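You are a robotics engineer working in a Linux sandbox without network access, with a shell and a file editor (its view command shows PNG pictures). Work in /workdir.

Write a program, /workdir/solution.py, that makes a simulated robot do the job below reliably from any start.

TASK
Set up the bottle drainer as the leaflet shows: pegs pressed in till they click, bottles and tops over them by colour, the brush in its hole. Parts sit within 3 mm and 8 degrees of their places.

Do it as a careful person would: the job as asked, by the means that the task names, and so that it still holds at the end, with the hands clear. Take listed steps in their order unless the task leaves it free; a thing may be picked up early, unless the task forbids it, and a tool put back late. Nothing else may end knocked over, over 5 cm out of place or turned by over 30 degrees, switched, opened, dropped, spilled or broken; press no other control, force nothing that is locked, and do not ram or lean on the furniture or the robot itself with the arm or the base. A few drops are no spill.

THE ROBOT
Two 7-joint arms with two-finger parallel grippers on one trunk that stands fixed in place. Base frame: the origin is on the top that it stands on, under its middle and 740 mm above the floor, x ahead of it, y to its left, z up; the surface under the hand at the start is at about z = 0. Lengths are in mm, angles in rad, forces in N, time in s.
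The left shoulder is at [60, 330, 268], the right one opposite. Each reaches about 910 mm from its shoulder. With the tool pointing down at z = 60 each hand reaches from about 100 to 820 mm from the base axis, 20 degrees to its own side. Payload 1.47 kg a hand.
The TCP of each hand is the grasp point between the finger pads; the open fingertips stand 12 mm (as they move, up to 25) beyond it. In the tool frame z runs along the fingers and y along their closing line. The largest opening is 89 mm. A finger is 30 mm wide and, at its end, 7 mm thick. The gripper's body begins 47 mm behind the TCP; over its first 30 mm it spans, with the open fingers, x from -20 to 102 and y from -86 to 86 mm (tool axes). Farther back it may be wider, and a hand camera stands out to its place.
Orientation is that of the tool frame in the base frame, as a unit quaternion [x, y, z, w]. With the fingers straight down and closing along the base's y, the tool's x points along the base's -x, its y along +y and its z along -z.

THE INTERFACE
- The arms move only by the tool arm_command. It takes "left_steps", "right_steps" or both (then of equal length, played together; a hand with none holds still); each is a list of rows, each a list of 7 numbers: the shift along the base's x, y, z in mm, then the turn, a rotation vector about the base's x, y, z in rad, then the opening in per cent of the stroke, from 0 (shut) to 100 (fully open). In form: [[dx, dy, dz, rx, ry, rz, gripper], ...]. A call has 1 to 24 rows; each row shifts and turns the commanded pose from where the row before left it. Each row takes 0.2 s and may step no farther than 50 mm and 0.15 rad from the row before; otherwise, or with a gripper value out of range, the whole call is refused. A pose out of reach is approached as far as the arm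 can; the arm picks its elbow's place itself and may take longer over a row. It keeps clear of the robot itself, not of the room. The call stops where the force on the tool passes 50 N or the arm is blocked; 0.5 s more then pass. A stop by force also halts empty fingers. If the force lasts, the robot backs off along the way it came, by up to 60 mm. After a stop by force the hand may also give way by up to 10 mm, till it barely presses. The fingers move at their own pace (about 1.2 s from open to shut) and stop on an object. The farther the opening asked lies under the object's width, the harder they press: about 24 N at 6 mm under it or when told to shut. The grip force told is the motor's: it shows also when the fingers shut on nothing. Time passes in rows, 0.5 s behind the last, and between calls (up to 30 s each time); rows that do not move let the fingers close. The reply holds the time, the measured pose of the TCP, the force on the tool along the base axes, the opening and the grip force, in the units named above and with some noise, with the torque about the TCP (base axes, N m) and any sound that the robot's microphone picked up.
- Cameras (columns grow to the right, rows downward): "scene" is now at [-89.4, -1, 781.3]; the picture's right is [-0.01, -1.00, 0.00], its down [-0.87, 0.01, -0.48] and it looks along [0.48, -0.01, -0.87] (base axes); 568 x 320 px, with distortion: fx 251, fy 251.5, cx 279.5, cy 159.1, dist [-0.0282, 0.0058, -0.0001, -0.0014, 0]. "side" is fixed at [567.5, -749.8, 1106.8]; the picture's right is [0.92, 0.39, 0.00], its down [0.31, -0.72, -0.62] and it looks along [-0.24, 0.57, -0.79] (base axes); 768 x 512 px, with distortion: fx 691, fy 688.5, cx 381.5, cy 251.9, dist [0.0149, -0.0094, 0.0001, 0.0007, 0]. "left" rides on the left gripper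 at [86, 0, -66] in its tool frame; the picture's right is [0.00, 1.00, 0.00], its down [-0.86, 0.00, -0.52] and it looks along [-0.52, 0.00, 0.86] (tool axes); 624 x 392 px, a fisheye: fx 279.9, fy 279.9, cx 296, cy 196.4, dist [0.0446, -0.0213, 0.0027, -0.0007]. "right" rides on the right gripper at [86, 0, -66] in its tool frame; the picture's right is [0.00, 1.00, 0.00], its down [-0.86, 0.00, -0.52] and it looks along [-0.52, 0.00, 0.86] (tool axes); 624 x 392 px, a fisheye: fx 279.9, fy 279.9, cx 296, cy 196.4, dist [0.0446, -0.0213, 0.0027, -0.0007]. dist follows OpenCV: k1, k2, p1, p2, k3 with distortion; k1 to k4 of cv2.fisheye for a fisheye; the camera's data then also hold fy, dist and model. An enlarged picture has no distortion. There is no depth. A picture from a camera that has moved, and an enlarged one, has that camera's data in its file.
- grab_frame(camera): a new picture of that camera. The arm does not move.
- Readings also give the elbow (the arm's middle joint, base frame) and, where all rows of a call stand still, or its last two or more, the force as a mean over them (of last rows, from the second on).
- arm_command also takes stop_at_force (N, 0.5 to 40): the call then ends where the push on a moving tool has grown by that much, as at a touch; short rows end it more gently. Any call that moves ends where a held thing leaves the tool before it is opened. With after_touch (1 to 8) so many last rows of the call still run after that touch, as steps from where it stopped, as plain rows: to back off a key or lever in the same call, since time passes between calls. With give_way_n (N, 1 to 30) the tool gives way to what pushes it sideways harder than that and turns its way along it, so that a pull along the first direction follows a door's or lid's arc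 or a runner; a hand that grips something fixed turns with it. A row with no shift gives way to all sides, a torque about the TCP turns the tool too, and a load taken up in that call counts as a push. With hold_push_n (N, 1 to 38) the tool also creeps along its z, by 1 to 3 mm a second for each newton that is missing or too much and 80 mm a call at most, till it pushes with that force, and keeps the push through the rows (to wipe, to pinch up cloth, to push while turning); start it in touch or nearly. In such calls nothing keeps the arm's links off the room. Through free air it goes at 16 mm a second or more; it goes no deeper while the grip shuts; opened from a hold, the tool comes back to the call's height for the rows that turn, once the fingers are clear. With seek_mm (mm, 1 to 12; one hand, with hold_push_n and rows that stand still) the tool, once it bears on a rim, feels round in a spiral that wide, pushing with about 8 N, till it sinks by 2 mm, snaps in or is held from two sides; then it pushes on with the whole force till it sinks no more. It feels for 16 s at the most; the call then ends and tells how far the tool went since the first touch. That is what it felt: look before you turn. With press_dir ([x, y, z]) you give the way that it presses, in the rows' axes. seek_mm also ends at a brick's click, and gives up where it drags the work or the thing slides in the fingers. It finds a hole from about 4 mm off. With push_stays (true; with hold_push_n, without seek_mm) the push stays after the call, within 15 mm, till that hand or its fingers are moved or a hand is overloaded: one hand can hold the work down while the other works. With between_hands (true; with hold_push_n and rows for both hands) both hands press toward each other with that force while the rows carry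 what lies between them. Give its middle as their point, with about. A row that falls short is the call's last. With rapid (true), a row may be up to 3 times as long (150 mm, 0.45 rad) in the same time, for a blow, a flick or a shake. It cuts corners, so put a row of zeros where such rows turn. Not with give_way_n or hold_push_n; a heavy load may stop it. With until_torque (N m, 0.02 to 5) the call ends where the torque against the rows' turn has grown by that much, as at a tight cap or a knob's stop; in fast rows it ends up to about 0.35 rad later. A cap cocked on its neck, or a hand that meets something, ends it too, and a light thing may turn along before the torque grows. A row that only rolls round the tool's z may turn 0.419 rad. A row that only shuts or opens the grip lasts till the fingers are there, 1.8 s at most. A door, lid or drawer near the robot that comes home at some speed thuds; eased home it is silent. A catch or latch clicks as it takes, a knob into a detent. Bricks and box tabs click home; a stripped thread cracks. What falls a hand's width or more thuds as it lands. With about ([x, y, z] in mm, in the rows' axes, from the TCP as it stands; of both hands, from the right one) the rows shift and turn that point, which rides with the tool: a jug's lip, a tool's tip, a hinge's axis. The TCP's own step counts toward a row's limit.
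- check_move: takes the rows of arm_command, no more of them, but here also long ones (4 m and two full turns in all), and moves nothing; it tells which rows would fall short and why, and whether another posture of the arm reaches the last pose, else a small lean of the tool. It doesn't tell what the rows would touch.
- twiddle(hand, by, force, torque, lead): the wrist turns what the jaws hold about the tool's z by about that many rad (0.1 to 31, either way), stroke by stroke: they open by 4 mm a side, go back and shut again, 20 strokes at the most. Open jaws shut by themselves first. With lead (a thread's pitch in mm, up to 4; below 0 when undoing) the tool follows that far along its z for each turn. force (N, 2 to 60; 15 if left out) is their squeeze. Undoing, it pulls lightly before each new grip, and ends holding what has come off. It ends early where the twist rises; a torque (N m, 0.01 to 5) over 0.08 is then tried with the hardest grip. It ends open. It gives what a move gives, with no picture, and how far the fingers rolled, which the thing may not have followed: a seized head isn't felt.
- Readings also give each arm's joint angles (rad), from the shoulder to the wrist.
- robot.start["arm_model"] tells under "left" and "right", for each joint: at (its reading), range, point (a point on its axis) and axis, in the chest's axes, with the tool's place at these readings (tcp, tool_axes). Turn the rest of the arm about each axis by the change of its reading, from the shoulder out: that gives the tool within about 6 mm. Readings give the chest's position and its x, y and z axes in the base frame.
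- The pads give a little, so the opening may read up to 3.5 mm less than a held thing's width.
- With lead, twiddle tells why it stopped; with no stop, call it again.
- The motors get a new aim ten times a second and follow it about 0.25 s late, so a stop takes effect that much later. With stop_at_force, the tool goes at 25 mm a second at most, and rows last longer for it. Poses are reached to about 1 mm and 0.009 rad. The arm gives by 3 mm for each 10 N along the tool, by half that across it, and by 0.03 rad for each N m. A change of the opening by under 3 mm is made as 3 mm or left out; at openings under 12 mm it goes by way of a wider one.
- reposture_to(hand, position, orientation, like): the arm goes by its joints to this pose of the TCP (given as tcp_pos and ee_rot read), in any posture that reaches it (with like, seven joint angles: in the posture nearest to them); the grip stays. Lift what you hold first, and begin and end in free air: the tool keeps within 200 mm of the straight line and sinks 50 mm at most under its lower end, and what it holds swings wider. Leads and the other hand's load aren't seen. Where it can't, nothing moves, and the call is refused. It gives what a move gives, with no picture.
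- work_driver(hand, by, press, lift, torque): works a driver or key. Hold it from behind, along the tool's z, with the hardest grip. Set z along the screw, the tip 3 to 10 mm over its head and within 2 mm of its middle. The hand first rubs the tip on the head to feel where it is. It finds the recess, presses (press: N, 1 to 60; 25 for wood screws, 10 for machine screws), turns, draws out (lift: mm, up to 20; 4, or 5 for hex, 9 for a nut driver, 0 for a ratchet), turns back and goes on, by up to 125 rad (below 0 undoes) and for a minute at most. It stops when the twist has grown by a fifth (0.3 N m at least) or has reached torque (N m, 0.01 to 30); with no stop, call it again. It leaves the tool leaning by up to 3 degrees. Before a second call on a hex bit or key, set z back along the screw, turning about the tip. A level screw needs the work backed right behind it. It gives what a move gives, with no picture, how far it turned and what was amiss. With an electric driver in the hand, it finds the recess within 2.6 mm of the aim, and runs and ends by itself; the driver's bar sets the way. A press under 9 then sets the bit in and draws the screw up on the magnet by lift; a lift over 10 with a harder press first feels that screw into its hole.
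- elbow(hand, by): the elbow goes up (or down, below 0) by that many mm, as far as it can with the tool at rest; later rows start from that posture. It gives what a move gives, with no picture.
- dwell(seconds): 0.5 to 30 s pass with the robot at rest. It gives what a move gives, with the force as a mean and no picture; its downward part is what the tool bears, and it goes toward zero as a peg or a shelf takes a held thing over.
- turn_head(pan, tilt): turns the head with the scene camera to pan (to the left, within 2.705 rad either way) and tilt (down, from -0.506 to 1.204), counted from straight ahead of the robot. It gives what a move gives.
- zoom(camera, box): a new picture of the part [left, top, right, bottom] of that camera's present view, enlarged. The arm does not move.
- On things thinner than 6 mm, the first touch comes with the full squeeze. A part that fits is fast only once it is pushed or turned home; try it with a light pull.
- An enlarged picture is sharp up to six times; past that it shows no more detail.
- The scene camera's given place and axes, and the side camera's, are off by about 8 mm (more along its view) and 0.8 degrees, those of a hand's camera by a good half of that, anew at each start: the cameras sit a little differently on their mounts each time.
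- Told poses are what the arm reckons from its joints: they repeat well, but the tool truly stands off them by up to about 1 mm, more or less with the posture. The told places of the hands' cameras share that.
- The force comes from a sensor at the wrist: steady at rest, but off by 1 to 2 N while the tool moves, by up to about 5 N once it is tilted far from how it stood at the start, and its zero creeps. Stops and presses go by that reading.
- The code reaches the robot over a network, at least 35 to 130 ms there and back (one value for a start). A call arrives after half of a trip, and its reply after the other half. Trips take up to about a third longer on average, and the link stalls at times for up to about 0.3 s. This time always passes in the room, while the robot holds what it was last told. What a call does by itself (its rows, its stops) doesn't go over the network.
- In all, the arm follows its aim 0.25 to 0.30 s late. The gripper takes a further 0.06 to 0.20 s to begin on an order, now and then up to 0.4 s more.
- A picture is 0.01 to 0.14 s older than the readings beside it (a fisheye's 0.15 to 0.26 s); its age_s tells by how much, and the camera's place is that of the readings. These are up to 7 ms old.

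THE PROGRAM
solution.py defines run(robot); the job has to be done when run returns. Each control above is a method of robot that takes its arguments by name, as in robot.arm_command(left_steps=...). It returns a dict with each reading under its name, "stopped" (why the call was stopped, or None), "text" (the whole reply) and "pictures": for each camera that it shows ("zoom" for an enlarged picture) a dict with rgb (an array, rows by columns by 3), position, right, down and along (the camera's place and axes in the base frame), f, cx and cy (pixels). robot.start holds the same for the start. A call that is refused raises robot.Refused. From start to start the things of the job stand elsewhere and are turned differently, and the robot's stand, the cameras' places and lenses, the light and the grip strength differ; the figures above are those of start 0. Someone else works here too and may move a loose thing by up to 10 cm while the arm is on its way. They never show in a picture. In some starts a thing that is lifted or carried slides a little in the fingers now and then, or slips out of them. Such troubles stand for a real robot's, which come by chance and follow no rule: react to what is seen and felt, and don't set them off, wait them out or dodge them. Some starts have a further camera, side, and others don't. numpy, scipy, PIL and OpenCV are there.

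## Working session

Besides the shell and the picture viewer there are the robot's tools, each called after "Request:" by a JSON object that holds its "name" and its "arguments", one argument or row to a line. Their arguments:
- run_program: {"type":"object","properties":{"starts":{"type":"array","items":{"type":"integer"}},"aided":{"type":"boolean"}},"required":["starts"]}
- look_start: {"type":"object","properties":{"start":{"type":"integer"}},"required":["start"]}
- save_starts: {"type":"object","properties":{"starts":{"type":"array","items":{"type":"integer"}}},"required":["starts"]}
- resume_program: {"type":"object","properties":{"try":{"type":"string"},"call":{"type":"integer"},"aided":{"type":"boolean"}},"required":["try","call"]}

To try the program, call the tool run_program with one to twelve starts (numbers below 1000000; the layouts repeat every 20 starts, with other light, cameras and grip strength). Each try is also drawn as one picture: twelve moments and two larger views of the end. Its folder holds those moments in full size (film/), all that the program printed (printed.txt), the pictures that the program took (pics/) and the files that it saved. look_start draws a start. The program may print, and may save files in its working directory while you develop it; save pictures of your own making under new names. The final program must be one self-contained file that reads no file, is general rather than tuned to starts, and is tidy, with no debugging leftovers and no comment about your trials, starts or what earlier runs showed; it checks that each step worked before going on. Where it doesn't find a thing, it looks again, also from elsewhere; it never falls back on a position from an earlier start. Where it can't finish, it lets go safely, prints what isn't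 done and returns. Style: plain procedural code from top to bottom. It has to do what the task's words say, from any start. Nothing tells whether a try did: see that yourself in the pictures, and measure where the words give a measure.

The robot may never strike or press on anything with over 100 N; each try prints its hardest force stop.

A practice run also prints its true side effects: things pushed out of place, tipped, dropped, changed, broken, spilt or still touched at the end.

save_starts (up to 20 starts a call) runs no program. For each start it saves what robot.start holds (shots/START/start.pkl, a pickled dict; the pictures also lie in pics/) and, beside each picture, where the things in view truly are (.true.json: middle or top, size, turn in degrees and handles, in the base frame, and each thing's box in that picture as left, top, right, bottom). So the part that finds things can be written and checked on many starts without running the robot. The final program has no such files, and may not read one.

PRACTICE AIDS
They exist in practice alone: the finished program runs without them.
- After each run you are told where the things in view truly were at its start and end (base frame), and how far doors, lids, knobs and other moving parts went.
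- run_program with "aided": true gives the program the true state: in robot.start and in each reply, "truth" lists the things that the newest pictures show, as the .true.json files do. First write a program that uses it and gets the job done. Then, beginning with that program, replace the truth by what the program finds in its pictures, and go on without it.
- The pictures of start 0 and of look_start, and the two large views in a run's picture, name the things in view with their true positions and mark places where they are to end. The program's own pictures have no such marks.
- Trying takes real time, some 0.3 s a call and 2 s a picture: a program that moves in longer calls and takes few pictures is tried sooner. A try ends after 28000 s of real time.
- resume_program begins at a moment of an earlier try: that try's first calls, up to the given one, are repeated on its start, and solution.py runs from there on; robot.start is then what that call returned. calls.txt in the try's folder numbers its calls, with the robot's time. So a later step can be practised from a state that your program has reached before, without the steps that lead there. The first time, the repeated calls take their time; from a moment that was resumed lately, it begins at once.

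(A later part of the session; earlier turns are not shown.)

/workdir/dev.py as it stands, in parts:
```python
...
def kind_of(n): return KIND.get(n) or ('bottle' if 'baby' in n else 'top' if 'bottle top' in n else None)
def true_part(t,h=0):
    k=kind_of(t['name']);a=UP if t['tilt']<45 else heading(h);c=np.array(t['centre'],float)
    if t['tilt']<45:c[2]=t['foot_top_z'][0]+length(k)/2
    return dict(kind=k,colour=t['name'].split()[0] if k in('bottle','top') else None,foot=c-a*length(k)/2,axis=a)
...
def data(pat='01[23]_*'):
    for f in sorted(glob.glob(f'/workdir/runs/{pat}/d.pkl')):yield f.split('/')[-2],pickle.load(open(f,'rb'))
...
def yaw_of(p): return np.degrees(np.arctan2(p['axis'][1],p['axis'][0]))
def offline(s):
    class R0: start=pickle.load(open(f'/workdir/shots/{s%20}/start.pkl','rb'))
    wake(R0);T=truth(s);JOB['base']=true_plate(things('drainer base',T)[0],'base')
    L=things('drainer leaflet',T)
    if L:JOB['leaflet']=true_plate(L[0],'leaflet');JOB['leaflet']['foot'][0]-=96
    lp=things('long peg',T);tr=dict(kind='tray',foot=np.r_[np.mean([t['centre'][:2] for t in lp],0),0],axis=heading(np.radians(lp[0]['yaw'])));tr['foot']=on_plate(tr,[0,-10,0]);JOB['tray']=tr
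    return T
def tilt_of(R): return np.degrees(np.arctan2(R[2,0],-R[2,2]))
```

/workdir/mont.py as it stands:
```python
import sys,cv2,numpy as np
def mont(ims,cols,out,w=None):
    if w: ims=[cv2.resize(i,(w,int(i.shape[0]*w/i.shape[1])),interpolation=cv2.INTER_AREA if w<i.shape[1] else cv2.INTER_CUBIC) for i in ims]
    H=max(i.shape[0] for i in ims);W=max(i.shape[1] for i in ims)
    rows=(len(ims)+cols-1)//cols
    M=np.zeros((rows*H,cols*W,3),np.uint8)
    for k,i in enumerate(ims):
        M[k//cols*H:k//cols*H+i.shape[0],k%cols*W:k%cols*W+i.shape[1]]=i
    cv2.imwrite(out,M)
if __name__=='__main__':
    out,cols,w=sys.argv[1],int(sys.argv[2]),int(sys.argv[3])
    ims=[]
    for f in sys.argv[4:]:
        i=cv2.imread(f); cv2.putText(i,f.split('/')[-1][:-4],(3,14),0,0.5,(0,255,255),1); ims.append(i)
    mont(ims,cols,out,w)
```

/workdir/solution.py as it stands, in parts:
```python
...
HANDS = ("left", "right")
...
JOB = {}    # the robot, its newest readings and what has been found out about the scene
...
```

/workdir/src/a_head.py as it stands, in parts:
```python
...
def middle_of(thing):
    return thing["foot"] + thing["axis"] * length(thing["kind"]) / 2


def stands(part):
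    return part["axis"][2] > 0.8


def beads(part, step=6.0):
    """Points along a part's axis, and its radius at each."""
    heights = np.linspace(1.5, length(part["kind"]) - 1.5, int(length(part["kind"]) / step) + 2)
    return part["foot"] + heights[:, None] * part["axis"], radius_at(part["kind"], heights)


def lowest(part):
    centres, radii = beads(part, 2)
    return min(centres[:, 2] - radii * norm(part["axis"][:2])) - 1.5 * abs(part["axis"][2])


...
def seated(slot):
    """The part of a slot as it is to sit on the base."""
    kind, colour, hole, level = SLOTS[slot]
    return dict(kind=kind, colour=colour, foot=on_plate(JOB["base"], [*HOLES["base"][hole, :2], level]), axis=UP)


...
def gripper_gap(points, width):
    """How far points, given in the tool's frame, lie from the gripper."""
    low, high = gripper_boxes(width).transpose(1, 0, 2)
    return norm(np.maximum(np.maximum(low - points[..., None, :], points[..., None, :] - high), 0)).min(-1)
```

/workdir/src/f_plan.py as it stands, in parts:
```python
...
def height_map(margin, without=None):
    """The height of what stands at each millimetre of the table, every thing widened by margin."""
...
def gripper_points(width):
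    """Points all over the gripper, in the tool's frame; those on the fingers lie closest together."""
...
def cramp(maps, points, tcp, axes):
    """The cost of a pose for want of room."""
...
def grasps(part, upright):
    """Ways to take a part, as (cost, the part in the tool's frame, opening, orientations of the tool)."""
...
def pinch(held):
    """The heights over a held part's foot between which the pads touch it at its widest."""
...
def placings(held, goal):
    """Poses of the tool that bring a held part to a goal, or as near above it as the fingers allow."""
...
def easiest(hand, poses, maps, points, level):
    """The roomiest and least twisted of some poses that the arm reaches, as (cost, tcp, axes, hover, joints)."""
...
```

```bash
cd /workdir && cat src/f_plan.py dev.py t7.py
```

```text
# ---------------------------------------------------------------- room to move in

MAP_ORIGIN, MAP_SIZE = np.array([-400, -1100]), (2200, 1400)
MARGINS = {1.0: 3.0, 2.5: 1.5, 5.0: 0.7, 10.0: 0.25, 20.0: 0.0}     # room beside the hand, and what it costs


def height_map(margin, without=None):
    """The height of what stands at each millimetre of the table, every thing widened by margin."""
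    shapes = [(400, [shoulder(hand)], 66) for hand in HANDS] + [(800, [np.zeros(3)], 45)]
    for part in parts_about():
        if part is not without:
            shapes += [(centre[2] + radius * norm(part["axis"][:2]) + 3 * abs(part["axis"][2]), [centre], radius)
                       for centre, radius in zip(*beads(part, 4))]
    if "base" in JOB:
        shapes.append((BASE_TOP, on_plate(JOB["base"], CORNERS["base"]), 0))
    if "tray" in JOB:
        rim = on_plate(JOB["tray"], CORNERS["tray"] * [0.98, 0.986, 1])
        shapes += [(TRAY_FLOOR, rim, 0)] + [(12, side, 2) for side in zip(rim, np.roll(rim, 1, 0))]
        shapes += [(hole[2], [on_plate(JOB["tray"], hole)], hole[3] + 6) for hole in HOLES["tray"]]
    if "leaflet" in JOB:
        corners = on_plate(JOB["leaflet"], CORNERS["leaflet"])
        for share in np.linspace(0, 1, 20):
            line = corners[:2] + share * (corners[:1:-1] - corners[:2])
            shapes.append((line[0, 2] + 10, [*line, *(corners[2:] + [60, 0, 0])], 12))
    heights = np.zeros(MAP_SIZE, np.float32)
    for height, corners, radius in sorted(shapes, key=lambda shape: shape[0]):
        around = np.array([heading(angle) for angle in np.arange(24) * np.pi / 12]) * (radius + margin - 0.4)
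        outline = ((np.array(corners)[:, None] + around)[..., :2] - MAP_ORIGIN).reshape(-1, 2)
        cv2.fillConvexPoly(heights, cv2.convexHull(np.round(8 * outline).astype(np.int32)), float(height), shift=3)
    return heights


def gripper_points(width):
    """Points all over the gripper, in the tool's frame; those on the fingers lie closest together."""
    points = []
    for index, (low, high) in enumerate(gripper_boxes(width)):
        counts = np.ceil((high - low) / (2.5 if index < 4 else 11)).astype(int) + 1
        grid = np.stack(np.meshgrid(*map(np.linspace, low, high, counts)), -1).reshape(-1, 3)
        points.append(grid[np.any((grid == low) | (grid == high), axis=1)])
    return np.vstack(points)


def load_points(hand):
    """Points on a gripper and on what it holds, in the tool's frame."""
    held = ARMS[hand]["held"]
    return np.vstack([gripper_points(opening(hand))] + ([bounds(held, 0)] if held else []))


def depth_in(heights, points, tcp, axes):
    """How far the tool has to rise from a pose for its points to be clear of a height map."""
    places = points @ axes.T + tcp
    cells = np.clip(np.round(places[:, :2] - MAP_ORIGIN).astype(int), 0, np.array(MAP_SIZE[::-1]) - 1)
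    return (heights[cells[:, 1], cells[:, 0]] - places[:, 2]).max()


def cramp(maps, points, tcp, axes):
    """The cost of a pose for want of room."""
    cost = np.inf
    for margin, heights in maps.items():
        if depth_in(heights, points, tcp, axes) > 0.4:
            break
        cost = MARGINS[margin]
    return cost


def hover_over(points, tcp, axes, level):
    """The place straight above tcp at which the lowest of the tool's points is at level."""
    return np.array([*tcp[:2], max(level - (points @ axes[2]).min(), tcp[2])])


# ---------------------------------------------------------------- getting about

PARKED = np.array([-0.09, -0.75, -0.85, 2.0, -0.55, 1.67, -2.6])


def any_posture(hand, tcp, axes, rise=0.0):
    """Joint angles, at rise above a pose, from which the arm gets down to it; or None."""
    if norm(tcp - 270 * axes[:, 2] - shoulder(hand)) > 720:
        return None
    for swing in (0, 0.7, -0.7, 1.4, -1.4):
        q = posture(hand, tcp, axes, swing)
        q = None if q is None else inverse(hand, tcp + rise * UP, axes, q)
        if q is not None and forward(hand, q)[2][3, 2] > 300:
            return q
    return None


def way_to(hand, tcp, axes, q):
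    """Poses from the present aim to a goal: straight if it is near, else as the joints would swing."""
    start, start_axes = ARMS[hand]["aim"]
    shares = np.linspace(0, 1, 13)
    if norm((tcp - start)[:2]) < 220 and abs(q - joints(hand))[[4, 6]].max() < 1.5:
        swung = [(start, start_axes)] * len(shares)
    else:
        swung = [forward(hand, joints(hand) + share * (q - joints(hand)))[:2] for share in shares]
    ends = [(start - swung[0][0], turn_between(swung[0][1], start_axes)),
            (tcp - swung[-1][0], turn_between(swung[-1][1], axes))]
    return [(place + (1 - share) * ends[0][0] + share * ends[1][0],
             turn((1 - share) * ends[0][1] + share * ends[1][1]) @ spin) for share, (place, spin) in zip(shares, swung)]


def travel(hand, tcp, axes, q, below=None):
    """Go up, across and down to a pose, in a posture from which the place below it can be reached."""
    park(other(hand))
    ARMS[hand]["parked"] = False
    start, start_axes = ARMS[hand]["aim"]
    points, heights, way = load_points(hand), height_map(25), way_to(hand, tcp, axes, q)
    level = max(start[2], tcp[2], *(place[2] + depth_in(heights, points, place, spin) + 20 for place, spin in way))
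    way = [(np.array([*place[:2], level]), spin) for place, spin in way]
    poses, onward = way[:1] + way + way[-1:] + [(tcp, axes)], [] if below is None else [(below, axes)]
    if level < 460 and in_reach(hand, poses + onward):
        if not command(hand, rows_through(hand, poses, 30 if ARMS[hand]["held"] else 45) + rest_rows(hand, 2)):
            raise Trouble(f"the {hand} arm was stopped on its way")
        return
    level = max(tcp[2], 230 + norm(points[points[:, 2] > 0]).max())
    move(hand, np.array([*start[:2], max(level, start[2])]))
    high = np.array([*tcp[:2], level])
    raised = inverse(hand, high, axes, q)
    reposture(hand, high, axes, q if raised is None else raised)
    if not (in_reach(hand, [(tcp, axes)] + onward) and move(hand, tcp, axes)):
        raise Trouble(f"the {hand} arm cannot get down there")


def park(hand):
    """Fold an arm back to its own side, out of the other's way and of the scene camera's view."""
    if not ARMS[hand]["parked"]:
        tcp = ARMS[hand]["aim"][0]
        move(hand, np.array([*tcp[:2], max(tcp[2], 380)]), step=45)
        reposture(hand, np.array([120.0, SIDE[hand] * 690, 380]), tool_axes(-SIDE[hand] * 1.74), PARKED)
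        ARMS[hand]["parked"] = True


# ---------------------------------------------------------------- choosing grasps

YAWS = np.arange(24) * np.pi / 12
HOLD_LOW = {"long peg": 45, "short peg": 17.5, "bottle": 66, "top": 5, "brush": 108}    # fingertips over the foot
HOLD_LYING = {"long peg": range(50, 92, 8), "short peg": np.arange(22, 37, 1.5), "bottle": range(60, 100, 10),
              "top": range(9, 22, 3), "brush": range(120, 146, 8)}                      # their low corner from it


def grip_width(kind):
    return 2 * PROFILES[kind][:, 1].max()


def finger_corners(width):
    return np.array([[-15, 0, fingertip(width)], [15, 0, fingertip(width)]])


def grasps(part, upright):
    """Ways to take a part, as (cost, the part in the tool's frame, opening, orientations of the tool)."""
    kind, width = part["kind"], grip_width(part["kind"])
    found = []
    if stands(part):
        for tilt in (0, 0.25, -0.25, 0.5, -0.5, 0.75, 1.0):
            axis, pad = tool_axes(0, tilt)[2], np.array([-9 * np.clip(2 * tilt, -1, 1), 0, fingertip(width) - 6])
            height = HOLD_LOW[kind] + ((pad - finger_corners(width)) @ axis).max()
            found.append((2 * abs(tilt), dict(part, foot=pad - height * axis, axis=axis), width + 10,
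                          [tool_axes(yaw, tilt) for yaw in YAWS]))
        return found
    tilts = (-0.66, -0.52, -0.4, 0.7, 0.84, 0.98, 1.12) if upright else (0, 0.35, -0.35, 0.7, 1.0)
    floor = lowest(part)
    for tilt, end, gap in itertools.product(tilts, (1,) if upright else (1, -1), (2, 4)):
        axes = tool_axes(azimuth(-end * np.sign(tilt + 1e-6) * part["axis"]), tilt)
        corner = np.array([-15 * np.sign(tilt), 0, fingertip(width)])
        for along in HOLD_LYING[kind] if upright else length(kind) * np.linspace(0.2, 0.9, 15):
            spot = part["foot"] + along * part["axis"]
            tcp = np.array([*spot[:2], max(floor + 0.3, spot[2] - 12)]) - axes @ corner
            cost = 0.3 * (gap < 3) + (0 if upright else abs(tilt))
            found.append((cost, seen_from(part, tcp, axes), width + 2 * gap + 1, [axes]))
    if kind == "short peg" and not upright:
        for end, tilt, aside in itertools.product((1, -1), (0, 0.5, 0.9), (-10, -5, 0, 5, 10)):
            axes = tool_axes(azimuth(part["axis"]) + end * np.pi / 2, tilt)
            corner = np.array([aside if tilt == 0 else -15, 0, fingertip(length(kind))])
            tcp = np.array([*middle_of(part)[:2], floor + 0.3]) - axes @ corner
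            found.append((1 + tilt + 0.05 * abs(aside), seen_from(part, tcp, axes), length(kind) + 5, [axes]))
    return found


def pinch(held):
    """The heights over a held part's foot between which the pads touch it at its widest."""
    heights = np.arange(0, length(held["kind"]), 0.5)
    line = held["foot"] + heights[:, None] * held["axis"]
    tip = fingertip(grip_width(held["kind"]))
    return heights[(abs(line[:, 0]) < 15) & (abs(line[:, 2] - tip + 20) < 20)
                   & (2 * radius_at(held["kind"], heights) > grip_width(held["kind"]) - 0.6)]


def placings(held, goal):
    """Poses of the tool that bring a held part to a goal, or as near above it as the fingers allow."""
    if stands(goal):
        options = [tool_axes(yaw, np.arctan2(held["axis"][0], -held["axis"][2])) for yaw in YAWS]
    else:
        options = [turn([0, 0, azimuth(goal["axis"]) - azimuth(held["axes"] @ held["axis"])]) @ held["axes"]]
    poses = []
    for axes in options:
        axes = turn_onto(axes @ held["axis"], goal["axis"]) @ axes
        tcp = goal["foot"] - axes @ held["foot"]
        short = floor_height(goal["foot"]) + 1 - tcp[2] - (finger_corners(grip_width(held["kind"])) @ axes[2]).min()
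        if short < (8 if held["colour"] == "peg" else 2):
            poses.append((tcp + max(short, 0) * UP, axes))
    return poses


def easiest(hand, poses, maps, points, level):
    """The roomiest and least twisted of some poses that the arm reaches, as (cost, tcp, axes, hover, joints)."""
    rated = []
    for tcp, axes in poses:
        outward = heading(bearing(hand, tcp))
        twist = np.arccos(np.clip(np.cross(UP, axes[:, 1]) @ outward, -1, 1))
        strain = abs(norm((tcp - 270 * axes[:, 2] - shoulder(hand))[:2]) - 380)
        turned = norm(turn_between(ARMS[hand]["aim"][1], axes)) > 0.15
        rated.append((cramp(maps, points, tcp, axes) + 0.06 * twist ** 2 + (strain / 250) ** 4 + 0.2 * turned, tcp, axes))
    for cost, tcp, axes in sorted(rated, key=lambda option: option[0]):
        if cost < np.inf and not any(hand == barred[0] and norm(tcp - barred[1]) < 30
                                     and norm(turn_between(axes, barred[2])) < 0.3 for barred in JOB["barred"]):
            hover = hover_over(points, tcp, axes, level)
            q = any_posture(hand, tcp, axes, hover[2] - tcp[2])
            if q is not None:
                return cost, tcp, axes, hover, q
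    return None


def best_plan(part, goal):
    """The easiest way to bring a part to a goal with one hand, or None."""
    maps = {margin: height_map(margin, part) for margin in MARGINS}
    level = max(125, beads(part)[0][:, 2].max() + 30)
    best = None
    for cost, held, width, options in sorted(grasps(part, stands(goal)), key=lambda grasp: grasp[0]):
        centres, radii = beads(held)
        touch = len(pinch(held)) / 2 if abs(held["axis"][1]) < 0.5 else 10
        if touch < 7 or min(gripper_gap(centres, width) - radii) < 1.5 - 2 * (abs(held["axis"][1]) > 0.5):
            continue
        cost += 0.1 * max(11 - touch, 0)
        points, held = gripper_points(width), dict(held, axes=options[0])
        for hand in HANDS:
            if best and cost >= best["cost"]:
                continue
            pick = easiest(hand, [(part["foot"] - axes @ held["foot"], axes) for axes in options], maps, points, level)
            if pick and not (best and cost + pick[0] >= best["cost"]):
                place = easiest(hand, placings(held, goal), maps, points, 125)
                if place and not (best and cost + pick[0] + place[0] >= best["cost"]):
                    best = dict(cost=cost + pick[0] + place[0], hand=hand, width=width, pick=pick[1:], place=place[1:])
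    return best


import json,glob,pickle,sys
exec(''.join(open(f).read() for f in sorted(glob.glob('/workdir/src/[a-w]_*.py'))))
from mont import mont
np.set_printoptions(precision=2,suppress=True,linewidth=200)
def load(f):
    f=f[:-4] if f.endswith('.png') else f
    c={k:(np.array(v,float) if isinstance(v,list) else v) for k,v in json.load(open(f+'.json')).items()}
    c['rgb']=cv2.imread(f+'.png')[...,::-1].copy();c['axes']=np.c_[c['right'],c['down'],c['along']];return c
def truth(s):
    T={}
    for f in glob.glob(f'/workdir/shots/{s%20}/pics/*.true.json'):
        for t in json.load(open(f))['things']: T[(t['name'],tuple(t.get('centre',[0])))]=t
    return list(T.values())
def things(name,T): return [t for t in T if t['name']==name]
def plane_view(pic,o,u,v,ur,vr,step,grid=10):
    U,V=np.meshgrid(np.arange(ur[0],ur[1],step),np.arange(vr[1],vr[0],-step))
    im=sample(pic,pic['rgb'],o+U[...,None]*u+V[...,None]*v)[...,::-1].copy();ov=im.copy()
    for a in range(int(np.ceil(ur[0]/grid))*grid,int(ur[1]),grid):
        x=int(round((a-ur[0])/step));cv2.line(ov,(x,0),(x,9999),(255,255,0),1)
        if a%(2*grid)==0:cv2.putText(im,str(a),(x,10),0,.35,(0,0,255));cv2.putText(ov,str(a),(x,10),0,.35,(0,0,255))
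    for a in range(int(np.ceil(vr[0]/grid))*grid,int(vr[1]),grid):
        y=int(round((vr[1]-a)/step));cv2.line(ov,(0,y),(9999,y),(255,255,0),1);cv2.putText(im,str(a),(0,y),0,.35,(0,0,255));cv2.putText(ov,str(a),(0,y),0,.35,(0,0,255))
    return cv2.addWeighted(im,.75,ov,.25,0)
KIND={'long peg':'long peg','short peg':'short peg','teat brush':'brush'}
def kind_of(n): return KIND.get(n) or ('bottle' if 'baby' in n else 'top' if 'bottle top' in n else None)
def true_part(t,h=0):
    k=kind_of(t['name']);a=UP if t['tilt']<45 else heading(h);c=np.array(t['centre'],float)
    if t['tilt']<45:c[2]=t['foot_top_z'][0]+length(k)/2
    return dict(kind=k,colour=t['name'].split()[0] if k in('bottle','top') else None,foot=c-a*length(k)/2,axis=a)
def draw(pic,things_,scale=1,crop=None):
    im=cv2.resize(pic['rgb'][...,::-1],None,fx=scale,fy=scale,interpolation=cv2.INTER_CUBIC);al=[]
    for t in things_:
        px=(project(pic,visible_outline(pic,t)[0])+.5)*scale-.5;al.append(px)
        for u in px:cv2.circle(im,tuple((u*16).astype(int).tolist()),20,(255,255,0),-1,cv2.LINE_AA,4)
    if crop:
        al=np.vstack(al);c=(al.min(0)+al.max(0))/2;r=int((al.max(0)-al.min(0)).max()/2+crop);im=cv2.getRectSubPix(im,(2*r,2*r),tuple(c.tolist()))
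    return im
def data(pat='01[23]_*'):
    for f in sorted(glob.glob(f'/workdir/runs/{pat}/d.pkl')):yield f.split('/')[-2],pickle.load(open(f,'rb'))
def fresh(name=None,D=None):
    JOB.clear();JOB.update(loose=[],filled=[],wood={})
    if name:
        JOB['wood']={k:v[1:] for k,v in pickle.load(open(f'/workdir/runs/{name}/ref.pkl','rb')).items()}
        for v in D.values():
            if isinstance(v,dict) and 'tool' in v:v.update(width=89,held=None)
def true_plate(t,kind): return dict(kind=kind,foot=np.array([*t['centre'][:2],0.]),axis=heading(np.radians(t['yaw'])))
def yaw_of(p): return np.degrees(np.arctan2(p['axis'][1],p['axis'][0]))
def offline(s):
    class R0: start=pickle.load(open(f'/workdir/shots/{s%20}/start.pkl','rb'))
    wake(R0);T=truth(s);JOB['base']=true_plate(things('drainer base',T)[0],'base')
    L=things('drainer leaflet',T)
    if L:JOB['leaflet']=true_plate(L[0],'leaflet');JOB['leaflet']['foot'][0]-=96
    lp=things('long peg',T);tr=dict(kind='tray',foot=np.r_[np.mean([t['centre'][:2] for t in lp],0),0],axis=heading(np.radians(lp[0]['yaw'])));tr['foot']=on_plate(tr,[0,-10,0]);JOB['tray']=tr
    return T
def tilt_of(R): return np.degrees(np.arctan2(R[2,0],-R[2,2]))
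from dev import *
import time
for s in map(int,sys.argv[1:]):
    T=offline(s);JOB['loose']=[true_part(t,np.random.rand()*6.28) for t in T if kind_of(t['name'])];out=[];t0=time.time()
    for i,sl in enumerate(SLOTS):
        c=sorted([p for p in JOB['loose'] if p['kind']==sl[0] and p['colour'] in(None,sl[1])],key=lambda p:not stands(p))
        if not c:continue
        p=c[0];p['colour']=sl[1];pl=best_plan(p,seated(i))
        out.append(sl[0][:2]+('' if stands(p) else '_')+(':%s%d/%.1f'%(pl['hand'][0],tilt_of(pl['pick'][1]),pl['cost']) if pl else ':NONE'))
        JOB['loose']=[q for q in JOB['loose'] if q is not p];JOB['filled'].append(i)
    print(s,*out,'%.0fs'%(time.time()-t0))
```

```bash
cd /workdir && cat src/x_exp.py src/x5.py src/x6.py src/x7.py; cat t6.py show.py; ls runs
```

```text
import pickle
np.set_printoptions(precision=2,suppress=True,linewidth=200)
def things(name,T): return [t for t in T if t['name']==name]
def say(h,tag):
    r=JOB['reading'];p,R=tool_pose(h)
    extra={k:v for k,v in r.items() if not k.startswith(('left','right','chest','head','text','time','truth','pictures','stopped')) and v}
    print(tag,r['time'],p,R[:2,2].round(3)*1000,r[h+'_force'],r[h+'_width'],str(r['stopped'])[:25],extra or '')
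def hole_centre(c,p):
    G=level_grid(p,16,.2,27);im=sample(c,c['rgb'][...,0].astype(np.float32),G)
    n,l,st,ce=cv2.connectedComponentsWithStats((im<.62*np.median(im)).astype(np.uint8))
    if n<2:return None
    i=1+np.argmin(np.linalg.norm(ce[1:]-80,axis=1));d=2*np.sqrt(st[i,4]/np.pi)*.2
    if not 9<d<17 or max(st[i,2:4])*.2>d+1.2:return None
    return np.r_[p[:2]+ce[i]*.2-16,27]
def calib(h):
    c=on_base([0,0]);az=bearing(h,c)+np.pi;obs=[]
    R=tool_axes(az-1.8);reposture(h,c+[0,0,270],R,posture(h,c+[0,0,270],R))
    for dy,hh,u in[(-1.8,270,70),(-.6,170,-50),(.6,170,50),(1.8,270,-70)]:
        move(h,on_base([u,0])+[0,0,hh],tool_axes(az+dy));pic=photo(h,on_base(HOLES),12)
        for i,p in enumerate(on_base(HOLES)):
            o=hole_centre(pic,p)
            if o is not None: obs.append((pic,i,project(pic,o)))
    res=lambda x:np.concatenate([(at_height(mounted(pic,x),uv,27)-on_base(HOLES[i],x[6:]))[:2] for pic,i,uv in obs])
    s=least_squares(res,np.r_[np.zeros(6),JOB['base']],x_scale=[1,1,1,.003,.003,.003,1,1,.003])
    print(h,len(obs),res(s.x).std().round(2));ARMS[h]['fix']=s.x[:6];JOB['base']=s.x[6:]
def parkit(h):
    s=SIDE[h];p=np.array([-20,s*690,340.]);R=tool_axes(s*1.8+np.pi);q=posture(h,p,R,.9);reposture(h,p,R,q);print(q,joints(h),JOB['reading'][h+'_elbow'])
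def resume(robot,s):
    S=pickle.load(open(f'/workdir/shots/{s%20}/start.pkl','rb'))
    class R0: start=dict(S,**{k:v for k,v in robot.start.items() if k not in('pictures',)})
    wake(R0);JOB['robot']=robot
def extra(r): return [l for l in r['text'].split('\n') if not l.startswith(('left','right','chest','head','time'))]
def run(robot):
    wake(robot);T=robot.start['truth'];B=things('drainer base',T)[0];JOB['base']=np.r_[B['centre'][:2],np.radians(B['yaw'])];D={}
    parkit('right');parkit('left');robot.grab_frame(camera='scene')
    h='right';calib(h)
    p=np.array([300,-130,250.]);R=tool_axes(-1.57,.6);reposture(h,p,R,posture(h,p,R,.5));move(h,[300,-150,70])
    for n in('blue bottle top','blue baby bottle'):
        t=things(n,T)[0];D[n]=photo(h,box_corners(t['centre'],np.array(t['size'])/2))
    move(h,p)
    p=np.array([380,-200,330.]);R=tool_axes(1.57,1.0);reposture(h,p,R,posture(h,p,R,0))
    p=np.array([380,200,320.]);R=tool_axes(1.57);reposture('left',p,R,posture('left',p,R,0))
    for yaw in(np.pi/2,np.pi):
      R=tool_axes(yaw);move('left',p,R)
      for w in(89,14):
        set_opening('left',w);D['hand',round(yaw),w]=dict(photo(h,box_corners([20,0,-80],[90,90,110])@R.T+p),tool=tool_pose('left'))
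    parkit('left');move(h,[420,100,260],tool_axes(1.57,.6));move(h,[420,130,100]);D['brush']=photo(h,box_corners([446,292,79],[15,15,75]));D['long']=photo(h,box_corners([363,233,54],[10,10,52]));move(h,[400,50,300])
    parkit(h);h='left';set_opening(h,89);calib(h)
    set_opening(h,40);move(h,[361,288,220],tool_axes(np.pi));move(h,[361,288,130]);move(h,[361,288,95],step=10);set_opening(h,0);move(h,[361,288,220])
    H=on_base(HOLES[1]);move(h,[*H[:2],220]);move(h,[*H[:2],125]);come_to_rest(h);say(h,'over');print(H)
    D['over']=photo(h,box_corners(H+[0,0,50],[15,15,55]))
    for z in np.arange(118,98,-1.5):
        move(h,[*H[:2],z]);say(h,f'z{z}')
        if push_felt(h)>14:break
    D['in']=photo(h,box_corners(H+[0,0,10],[15,15,15]))
    set_opening(h,35);say(h,'open');move(h,[*H[:2],170],step=15);set_opening(h,0)
    move(h,[*H[:2],110],step=3,stop_at_force=3);say(h,'top');z0=tool_pose(h)[0][2]
    for z in np.arange(z0-2,z0-22,-2):
        move(h,[*H[:2],z]);say(h,f'z{z:.1f}')
        if push_felt(h)>38:break
    move(h,[*H[:2],250]);r=robot.grab_frame(camera=h);print([t['foot_top_z'] for t in things('long peg',r['truth'])])
    pickle.dump(D,open('d.pkl','wb'))
def run(robot):
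    resume(robot,0);h='left';ARMS[h]['grip']=0
    R0=ARMS[h]['aim'][1]
    for i in range(20):
        p,R=tool_pose(h);F=np.array(JOB['reading'][h+'_force']);a,A=ARMS[h]['aim']
        d=np.r_[0.5*F[:2],-2]
        r=command(h,[[*d,*(0.7*turn_between(R,R0)),0]]);say(h,f'{i}');print(r[h+'_moment'],ARMS[h]['aim'][0])
        if r.get('heard') or push_felt(h)>40:break
    p=tool_pose(h)[0];move(h,p+[0,0,100]);r=robot.grab_frame(camera=h);print([(t['centre'],t['foot_top_z']) for t in things('long peg',r['truth'])])
PARKQ=np.array([-0.09,-0.75,-0.85,2.0,-0.55,1.67,-2.6])
def park2(h):
    p,R=tool_pose(h)
    move(h,[min(p[0],380),p[1],380]);t,R,_,_=forward(h,PARKQ);R=tool_axes(SIDE[h]*1.4);reposture(h,[120,SIDE[h]*690,380],R,PARKQ)
def goto(h,p,R):
    p=np.array(p,float)
    for sw in(0,.6,-.6,1.2,-1.2):
        q=posture(h,p,R,sw)
        if q is not None:
            try: reposture(h,p,R,q);return True
            except robot_.Refused as e: print('refused',str(e)[:80])
    print('no posture',p)
def run(robot):
    global robot_;robot_=robot
    wake(robot);D={};T={}
    def note(r):
        for t in r['truth']:
            if 'centre' in t:T[t['name'],round(t['centre'][0]/30),round(t['centre'][1]/30)]=t
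    park2('right');park2('left');robot.turn_head(pan=0,tilt=1.065);r=robot.grab_frame(camera='scene');note(r)
    JOB['lenses']['scene']=D['scene']=prepared('scene',r['pictures']['scene'])
    for i,y in enumerate((380,0,-380)): D['tile',i]=photo('scene',box_corners([300,y,0],[260,200,0]))
    T0=list(T.values());B=things('drainer base',T0)[0];JOB['base']=np.r_[B['centre'][:2],np.radians(B['yaw'])]
    for h in HANDS:
        calib(h);D['base',h]=JOB['base'];D['fix',h]=ARMS[h]['fix']
        names=('short peg','long peg','teat brush') if h=='left' else('pink baby bottle','green bottle top','blue baby bottle')
        ts=[t for t in T0 if t['name'] in names]
        c=np.mean([t['centre'] for t in ts],0);c[0]=max(c[0],300);az=bearing(h,c)+np.pi
        move(h,[*tool_pose(h)[0][:2],340])
        if goto(h,[c[0],c[1],340],tool_axes(az)):D['over',h]=photo(h,box_corners([c[0],c[1],0],[190,190,0]))
        ts=[t for t in ts if t['tilt']>45]+[t for t in ts if t['name']=='long peg'][:1]+things('teat brush',ts) if h=='left' else ts
        for i,t in enumerate(ts):
            c=np.array(t['centre']);az=bearing(h,c)+np.pi;p=c-heading(az)*max(0,240-np.linalg.norm((c-shoulder(h))[:2]));p[2]=250
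            if not goto(h,p+heading(az+np.pi/2)*70,tool_axes(az)):continue
            D['far',h,i]=photo(h,box_corners(c,[110,110,0]))
            p[2]=max(t['foot_top_z'][1]+55,165 if h=='right' else 150 if t['tilt']>45 else 205);move(h,[*p[:2],250]);move(h,p)
            D['near',h,i]=photo(h,box_corners(c,np.maximum(t['size'],30)*[.9,.9,.6]));D['t',h,i]=t;move(h,[*p[:2],250])
        park2(h)
    D['T']=T0;pickle.dump(D,open('d.pkl','wb'))
from dev import *
import time
SORTS=list(dict.fromkeys(s[:2] for s in SLOTS));ims=[]
for name,D in data():
    fresh(name,D);T=[t for t in D['T'] if kind_of(t['name'])]
    JOB['base']=dict(kind='base',foot=np.r_[D['base','left'][:2],0],axis=heading(D['base','left'][2]));JOB['base']['foot']=on_plate(JOB['base'],[0,2,0])
    for h in HANDS:
        k=('far',h,1 if h=='left' else 2);pics=[D[k],D['over',h]];t0=time.time();c=np.array(D[('t',)+k[1:]]['centre'])
        P=find_parts(pics,SORTS,c,200);out=[];used=set()
        for p in P:
            d=[norm(middle_of(p)-t['centre']) for t in T];i=int(np.argmin(d));q=true_part(T[i]);ok=d[i]<5 and q['kind']==p['kind'] and stands(p)==stands(q) and q['colour'] in(None,p['colour']);used.add(i)
            out.append(('%s%.2f/%.1f'%(p['kind'][:2],p['score'],d[i])) if ok else 'FALSE %s %.2f %s %s'%(p['kind'],p['score'],middle_of(p).round(),p['axis'].round(1)))
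        miss=[t['name'] for i,t in enumerate(T) if i not in used and all(in_view(p,np.array(t['centre']),10) for p in pics)]
        print(name[-2:],h[0],'%.1fs'%(time.time()-t0),*out,'MISS' if miss else '',*miss)
        if miss or 'FALSE' in str(out):ims+=[draw(p,P) for p in pics]
if ims:mont(ims[:12],4,'tmp/m.png',400)
import sys,pickle,cv2,numpy as np
from mont import mont
D=pickle.load(open(sys.argv[1]+'/d.pkl','rb'))
ims=[]
for k,v in D.items():
    if isinstance(v,dict) and 'rgb' in v and (len(sys.argv)<5 or any(a in str(k) for a in sys.argv[4:])):
        im=v['rgb'][...,::-1].copy();cv2.putText(im,str(k),(5,25),0,.8,(0,255,255),2);ims.append(im)
mont(ims,int(sys.argv[2]),'tmp/m.png',int(sys.argv[3]))
002_start0
003_start1
003_start13
003_start2
003_start3
003_start4
003_start5
003_start6
003_start7
003_start8
003_start9
004_start0
005_start0
006_start0
006_start4
007_start0
008_start0
009_start0
010_start0
011_start0
012_start1001
012_start1002
013_start1003
013_start1005
013_start1009
013_start1013
013_start1015
013_start1019
```

View /workdir/start0/pics/000_side.png

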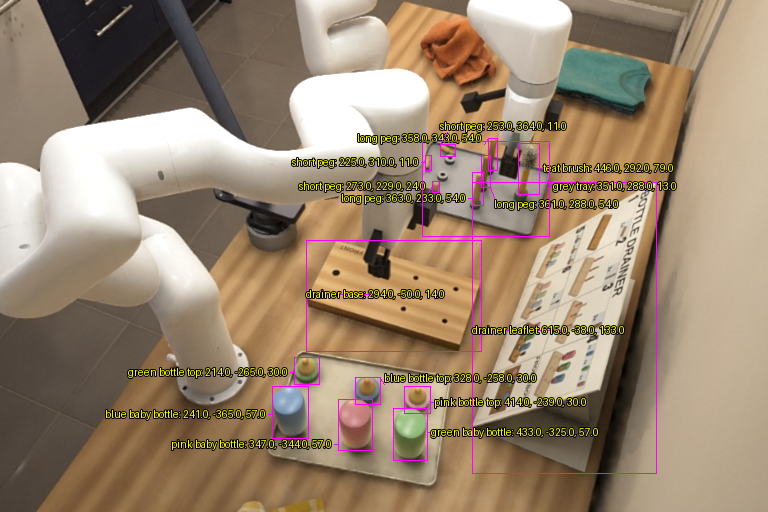

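View /workdir/start0/pics/000_scene.png

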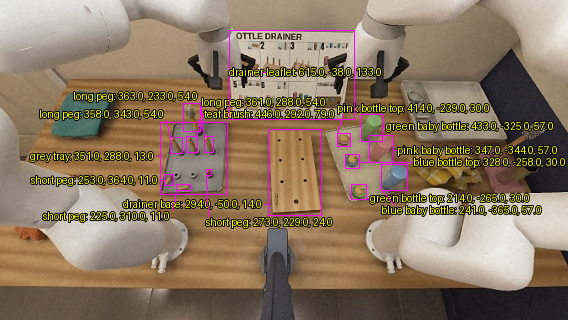

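```bash
cd /workdir && cat > t8.py <<'EOF'
from dev import *
import time,collections
np.random.seed(1)
for s in map(int,sys.argv[1:]):
    T=offline(s);JOB['loose']=[true_part(t,np.random.rand()*6.28) for t in T if kind_of(t['name']) and t['name']!='long peg'];JOB['filled']=[0,1,2]
    for part in [p for p in JOB['loose'] if p['kind']=='short peg' and not stands(p)]:
        part['colour']='peg';goal=seated(4)
        maps = {margin: height_map(margin, part) for margin in MARGINS};C=collections.Counter()
        for cost, held, width, options in grasps(part,True):
            centres, radii = beads(held);touch=len(pinch(held))/2;tl=round(tilt_of(options[0]) if 0 else np.degrees(np.arccos(-options[0][2,2]))*np.sign(options[0][2,0]))
            if touch<7:C['touch']+=1;continue
            if min(gripper_gap(centres, width) - radii)<1.5:C['gap']+=1;continue
            points=gripper_points(width);axes=options[0];tcp=part['foot']-axes@held['foot']
            if cramp(maps,points,tcp,axes)==np.inf:C['cramp',tl]+=1;continue
            pl=placings(dict(held,axes=axes),goal)
            if not pl:C['short',tl]+=1;continue
            if min(cramp(maps,points,*p) for p in pl)==np.inf:C['placecramp',tl]+=1;continue
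            if not any(easiest(h,[(tcp,axes)],maps,points,125) for h in HANDS):C['ik',tl]+=1;continue
            C['ok',tl]+=1
        print(s,middle_of(part).round(),round(yaw_of(part)),lowest(part).round(1),dict(C))
EOF
python3 t8.py 0 1 2 3 2>&1 | tail -20
```

```text
0 [253. 364.  11.] 124 4.1 {('cramp', -38): 20, ('cramp', -30): 20, ('cramp', -23): 20, ('cramp', 40): 20, ('cramp', 48): 18, 'touch': 12, ('cramp', 56): 16, ('cramp', 64): 14}
0 [225. 310.  11.] 143 4.1 {('cramp', -38): 20, ('cramp', -30): 20, ('cramp', -23): 20, ('cramp', 40): 20, ('cramp', 48): 18, 'touch': 12, ('cramp', 56): 16, ('cramp', 64): 14}
1 [257. 357.  11.] 51 4.1 {('cramp', -38): 20, ('cramp', -30): 20, ('cramp', -23): 20, ('cramp', 40): 20, ('cramp', 48): 18, 'touch': 12, ('cramp', 56): 16, ('cramp', 64): 14}
2 [255. 370.  11.] 14 4.1 {('short', -38): 12, ('ok', -38): 8, ('short', -30): 16, ('ok', -30): 4, ('short', -23): 18, ('ok', -23): 2, ('short', 40): 12, ('ok', 40): 8, ('short', 48): 8, ('ok', 48): 10, 'touch': 12, ('short', 56): 4, ('ok', 56): 10, ('cramp', 56): 2, ('ok', 64): 4, ('cramp', 64): 10}
3 [307. 431.  11.] -60 4.1 {('short', -38): 12, ('ok', -38): 8, ('short', -30): 16, ('ok', -30): 4, ('short', -23): 18, ('ok', -23): 2, ('short', 40): 12, ('ok', 40): 8, ('short', 48): 8, ('ok', 48): 10, 'touch': 12, ('short', 56): 4, ('ok', 56): 12, ('cramp', 64): 14}
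3 [223. 363.  11.] 7 4.1 {('cramp', -38): 20, ('short', -30): 9, ('cramp', -30): 11, ('short', -23): 16, ('cramp', -23): 4, ('cramp', 40): 20, ('cramp', 48): 18, 'touch': 12, ('cramp', 56): 16, ('cramp', 64): 14}
```

```bash
cd /workdir && cat > t9.py <<'EOF'
from dev import *
ims=[]
for s in map(int,sys.argv[1:]):
    T=offline(s);JOB['loose']=[true_part(t,np.radians(124)) for t in T if kind_of(t['name']) and t['name']!='long peg'];JOB['filled']=[0,1,2]
    H=height_map(1.0);c=JOB['tray']['foot'][:2]-MAP_ORIGIN;x,y=c.astype(int)
    im=cv2.applyColorMap(np.clip(H[y-190:y+190,x-190:x+190].T[::-1,::-1]*8,0,255).astype(np.uint8),cv2.COLORMAP_JET);ims.append(im)
mont(ims,4,'tmp/m.png',380)
EOF
python3 t9.py 0 1 2 3; python3 - <<'EOF'
import sys;sys.path.insert(0,'/workdir')
from dev import *
ims=[cv2.imread('/workdir/tmp/m.png')]
for name,D in data():
    p=D['over','left'];ims.append(p['rgb'][...,::-1])
mont(ims[1:],4,'/workdir/tmp/m2.png',400)
EOF
```

```text
(no output)
```

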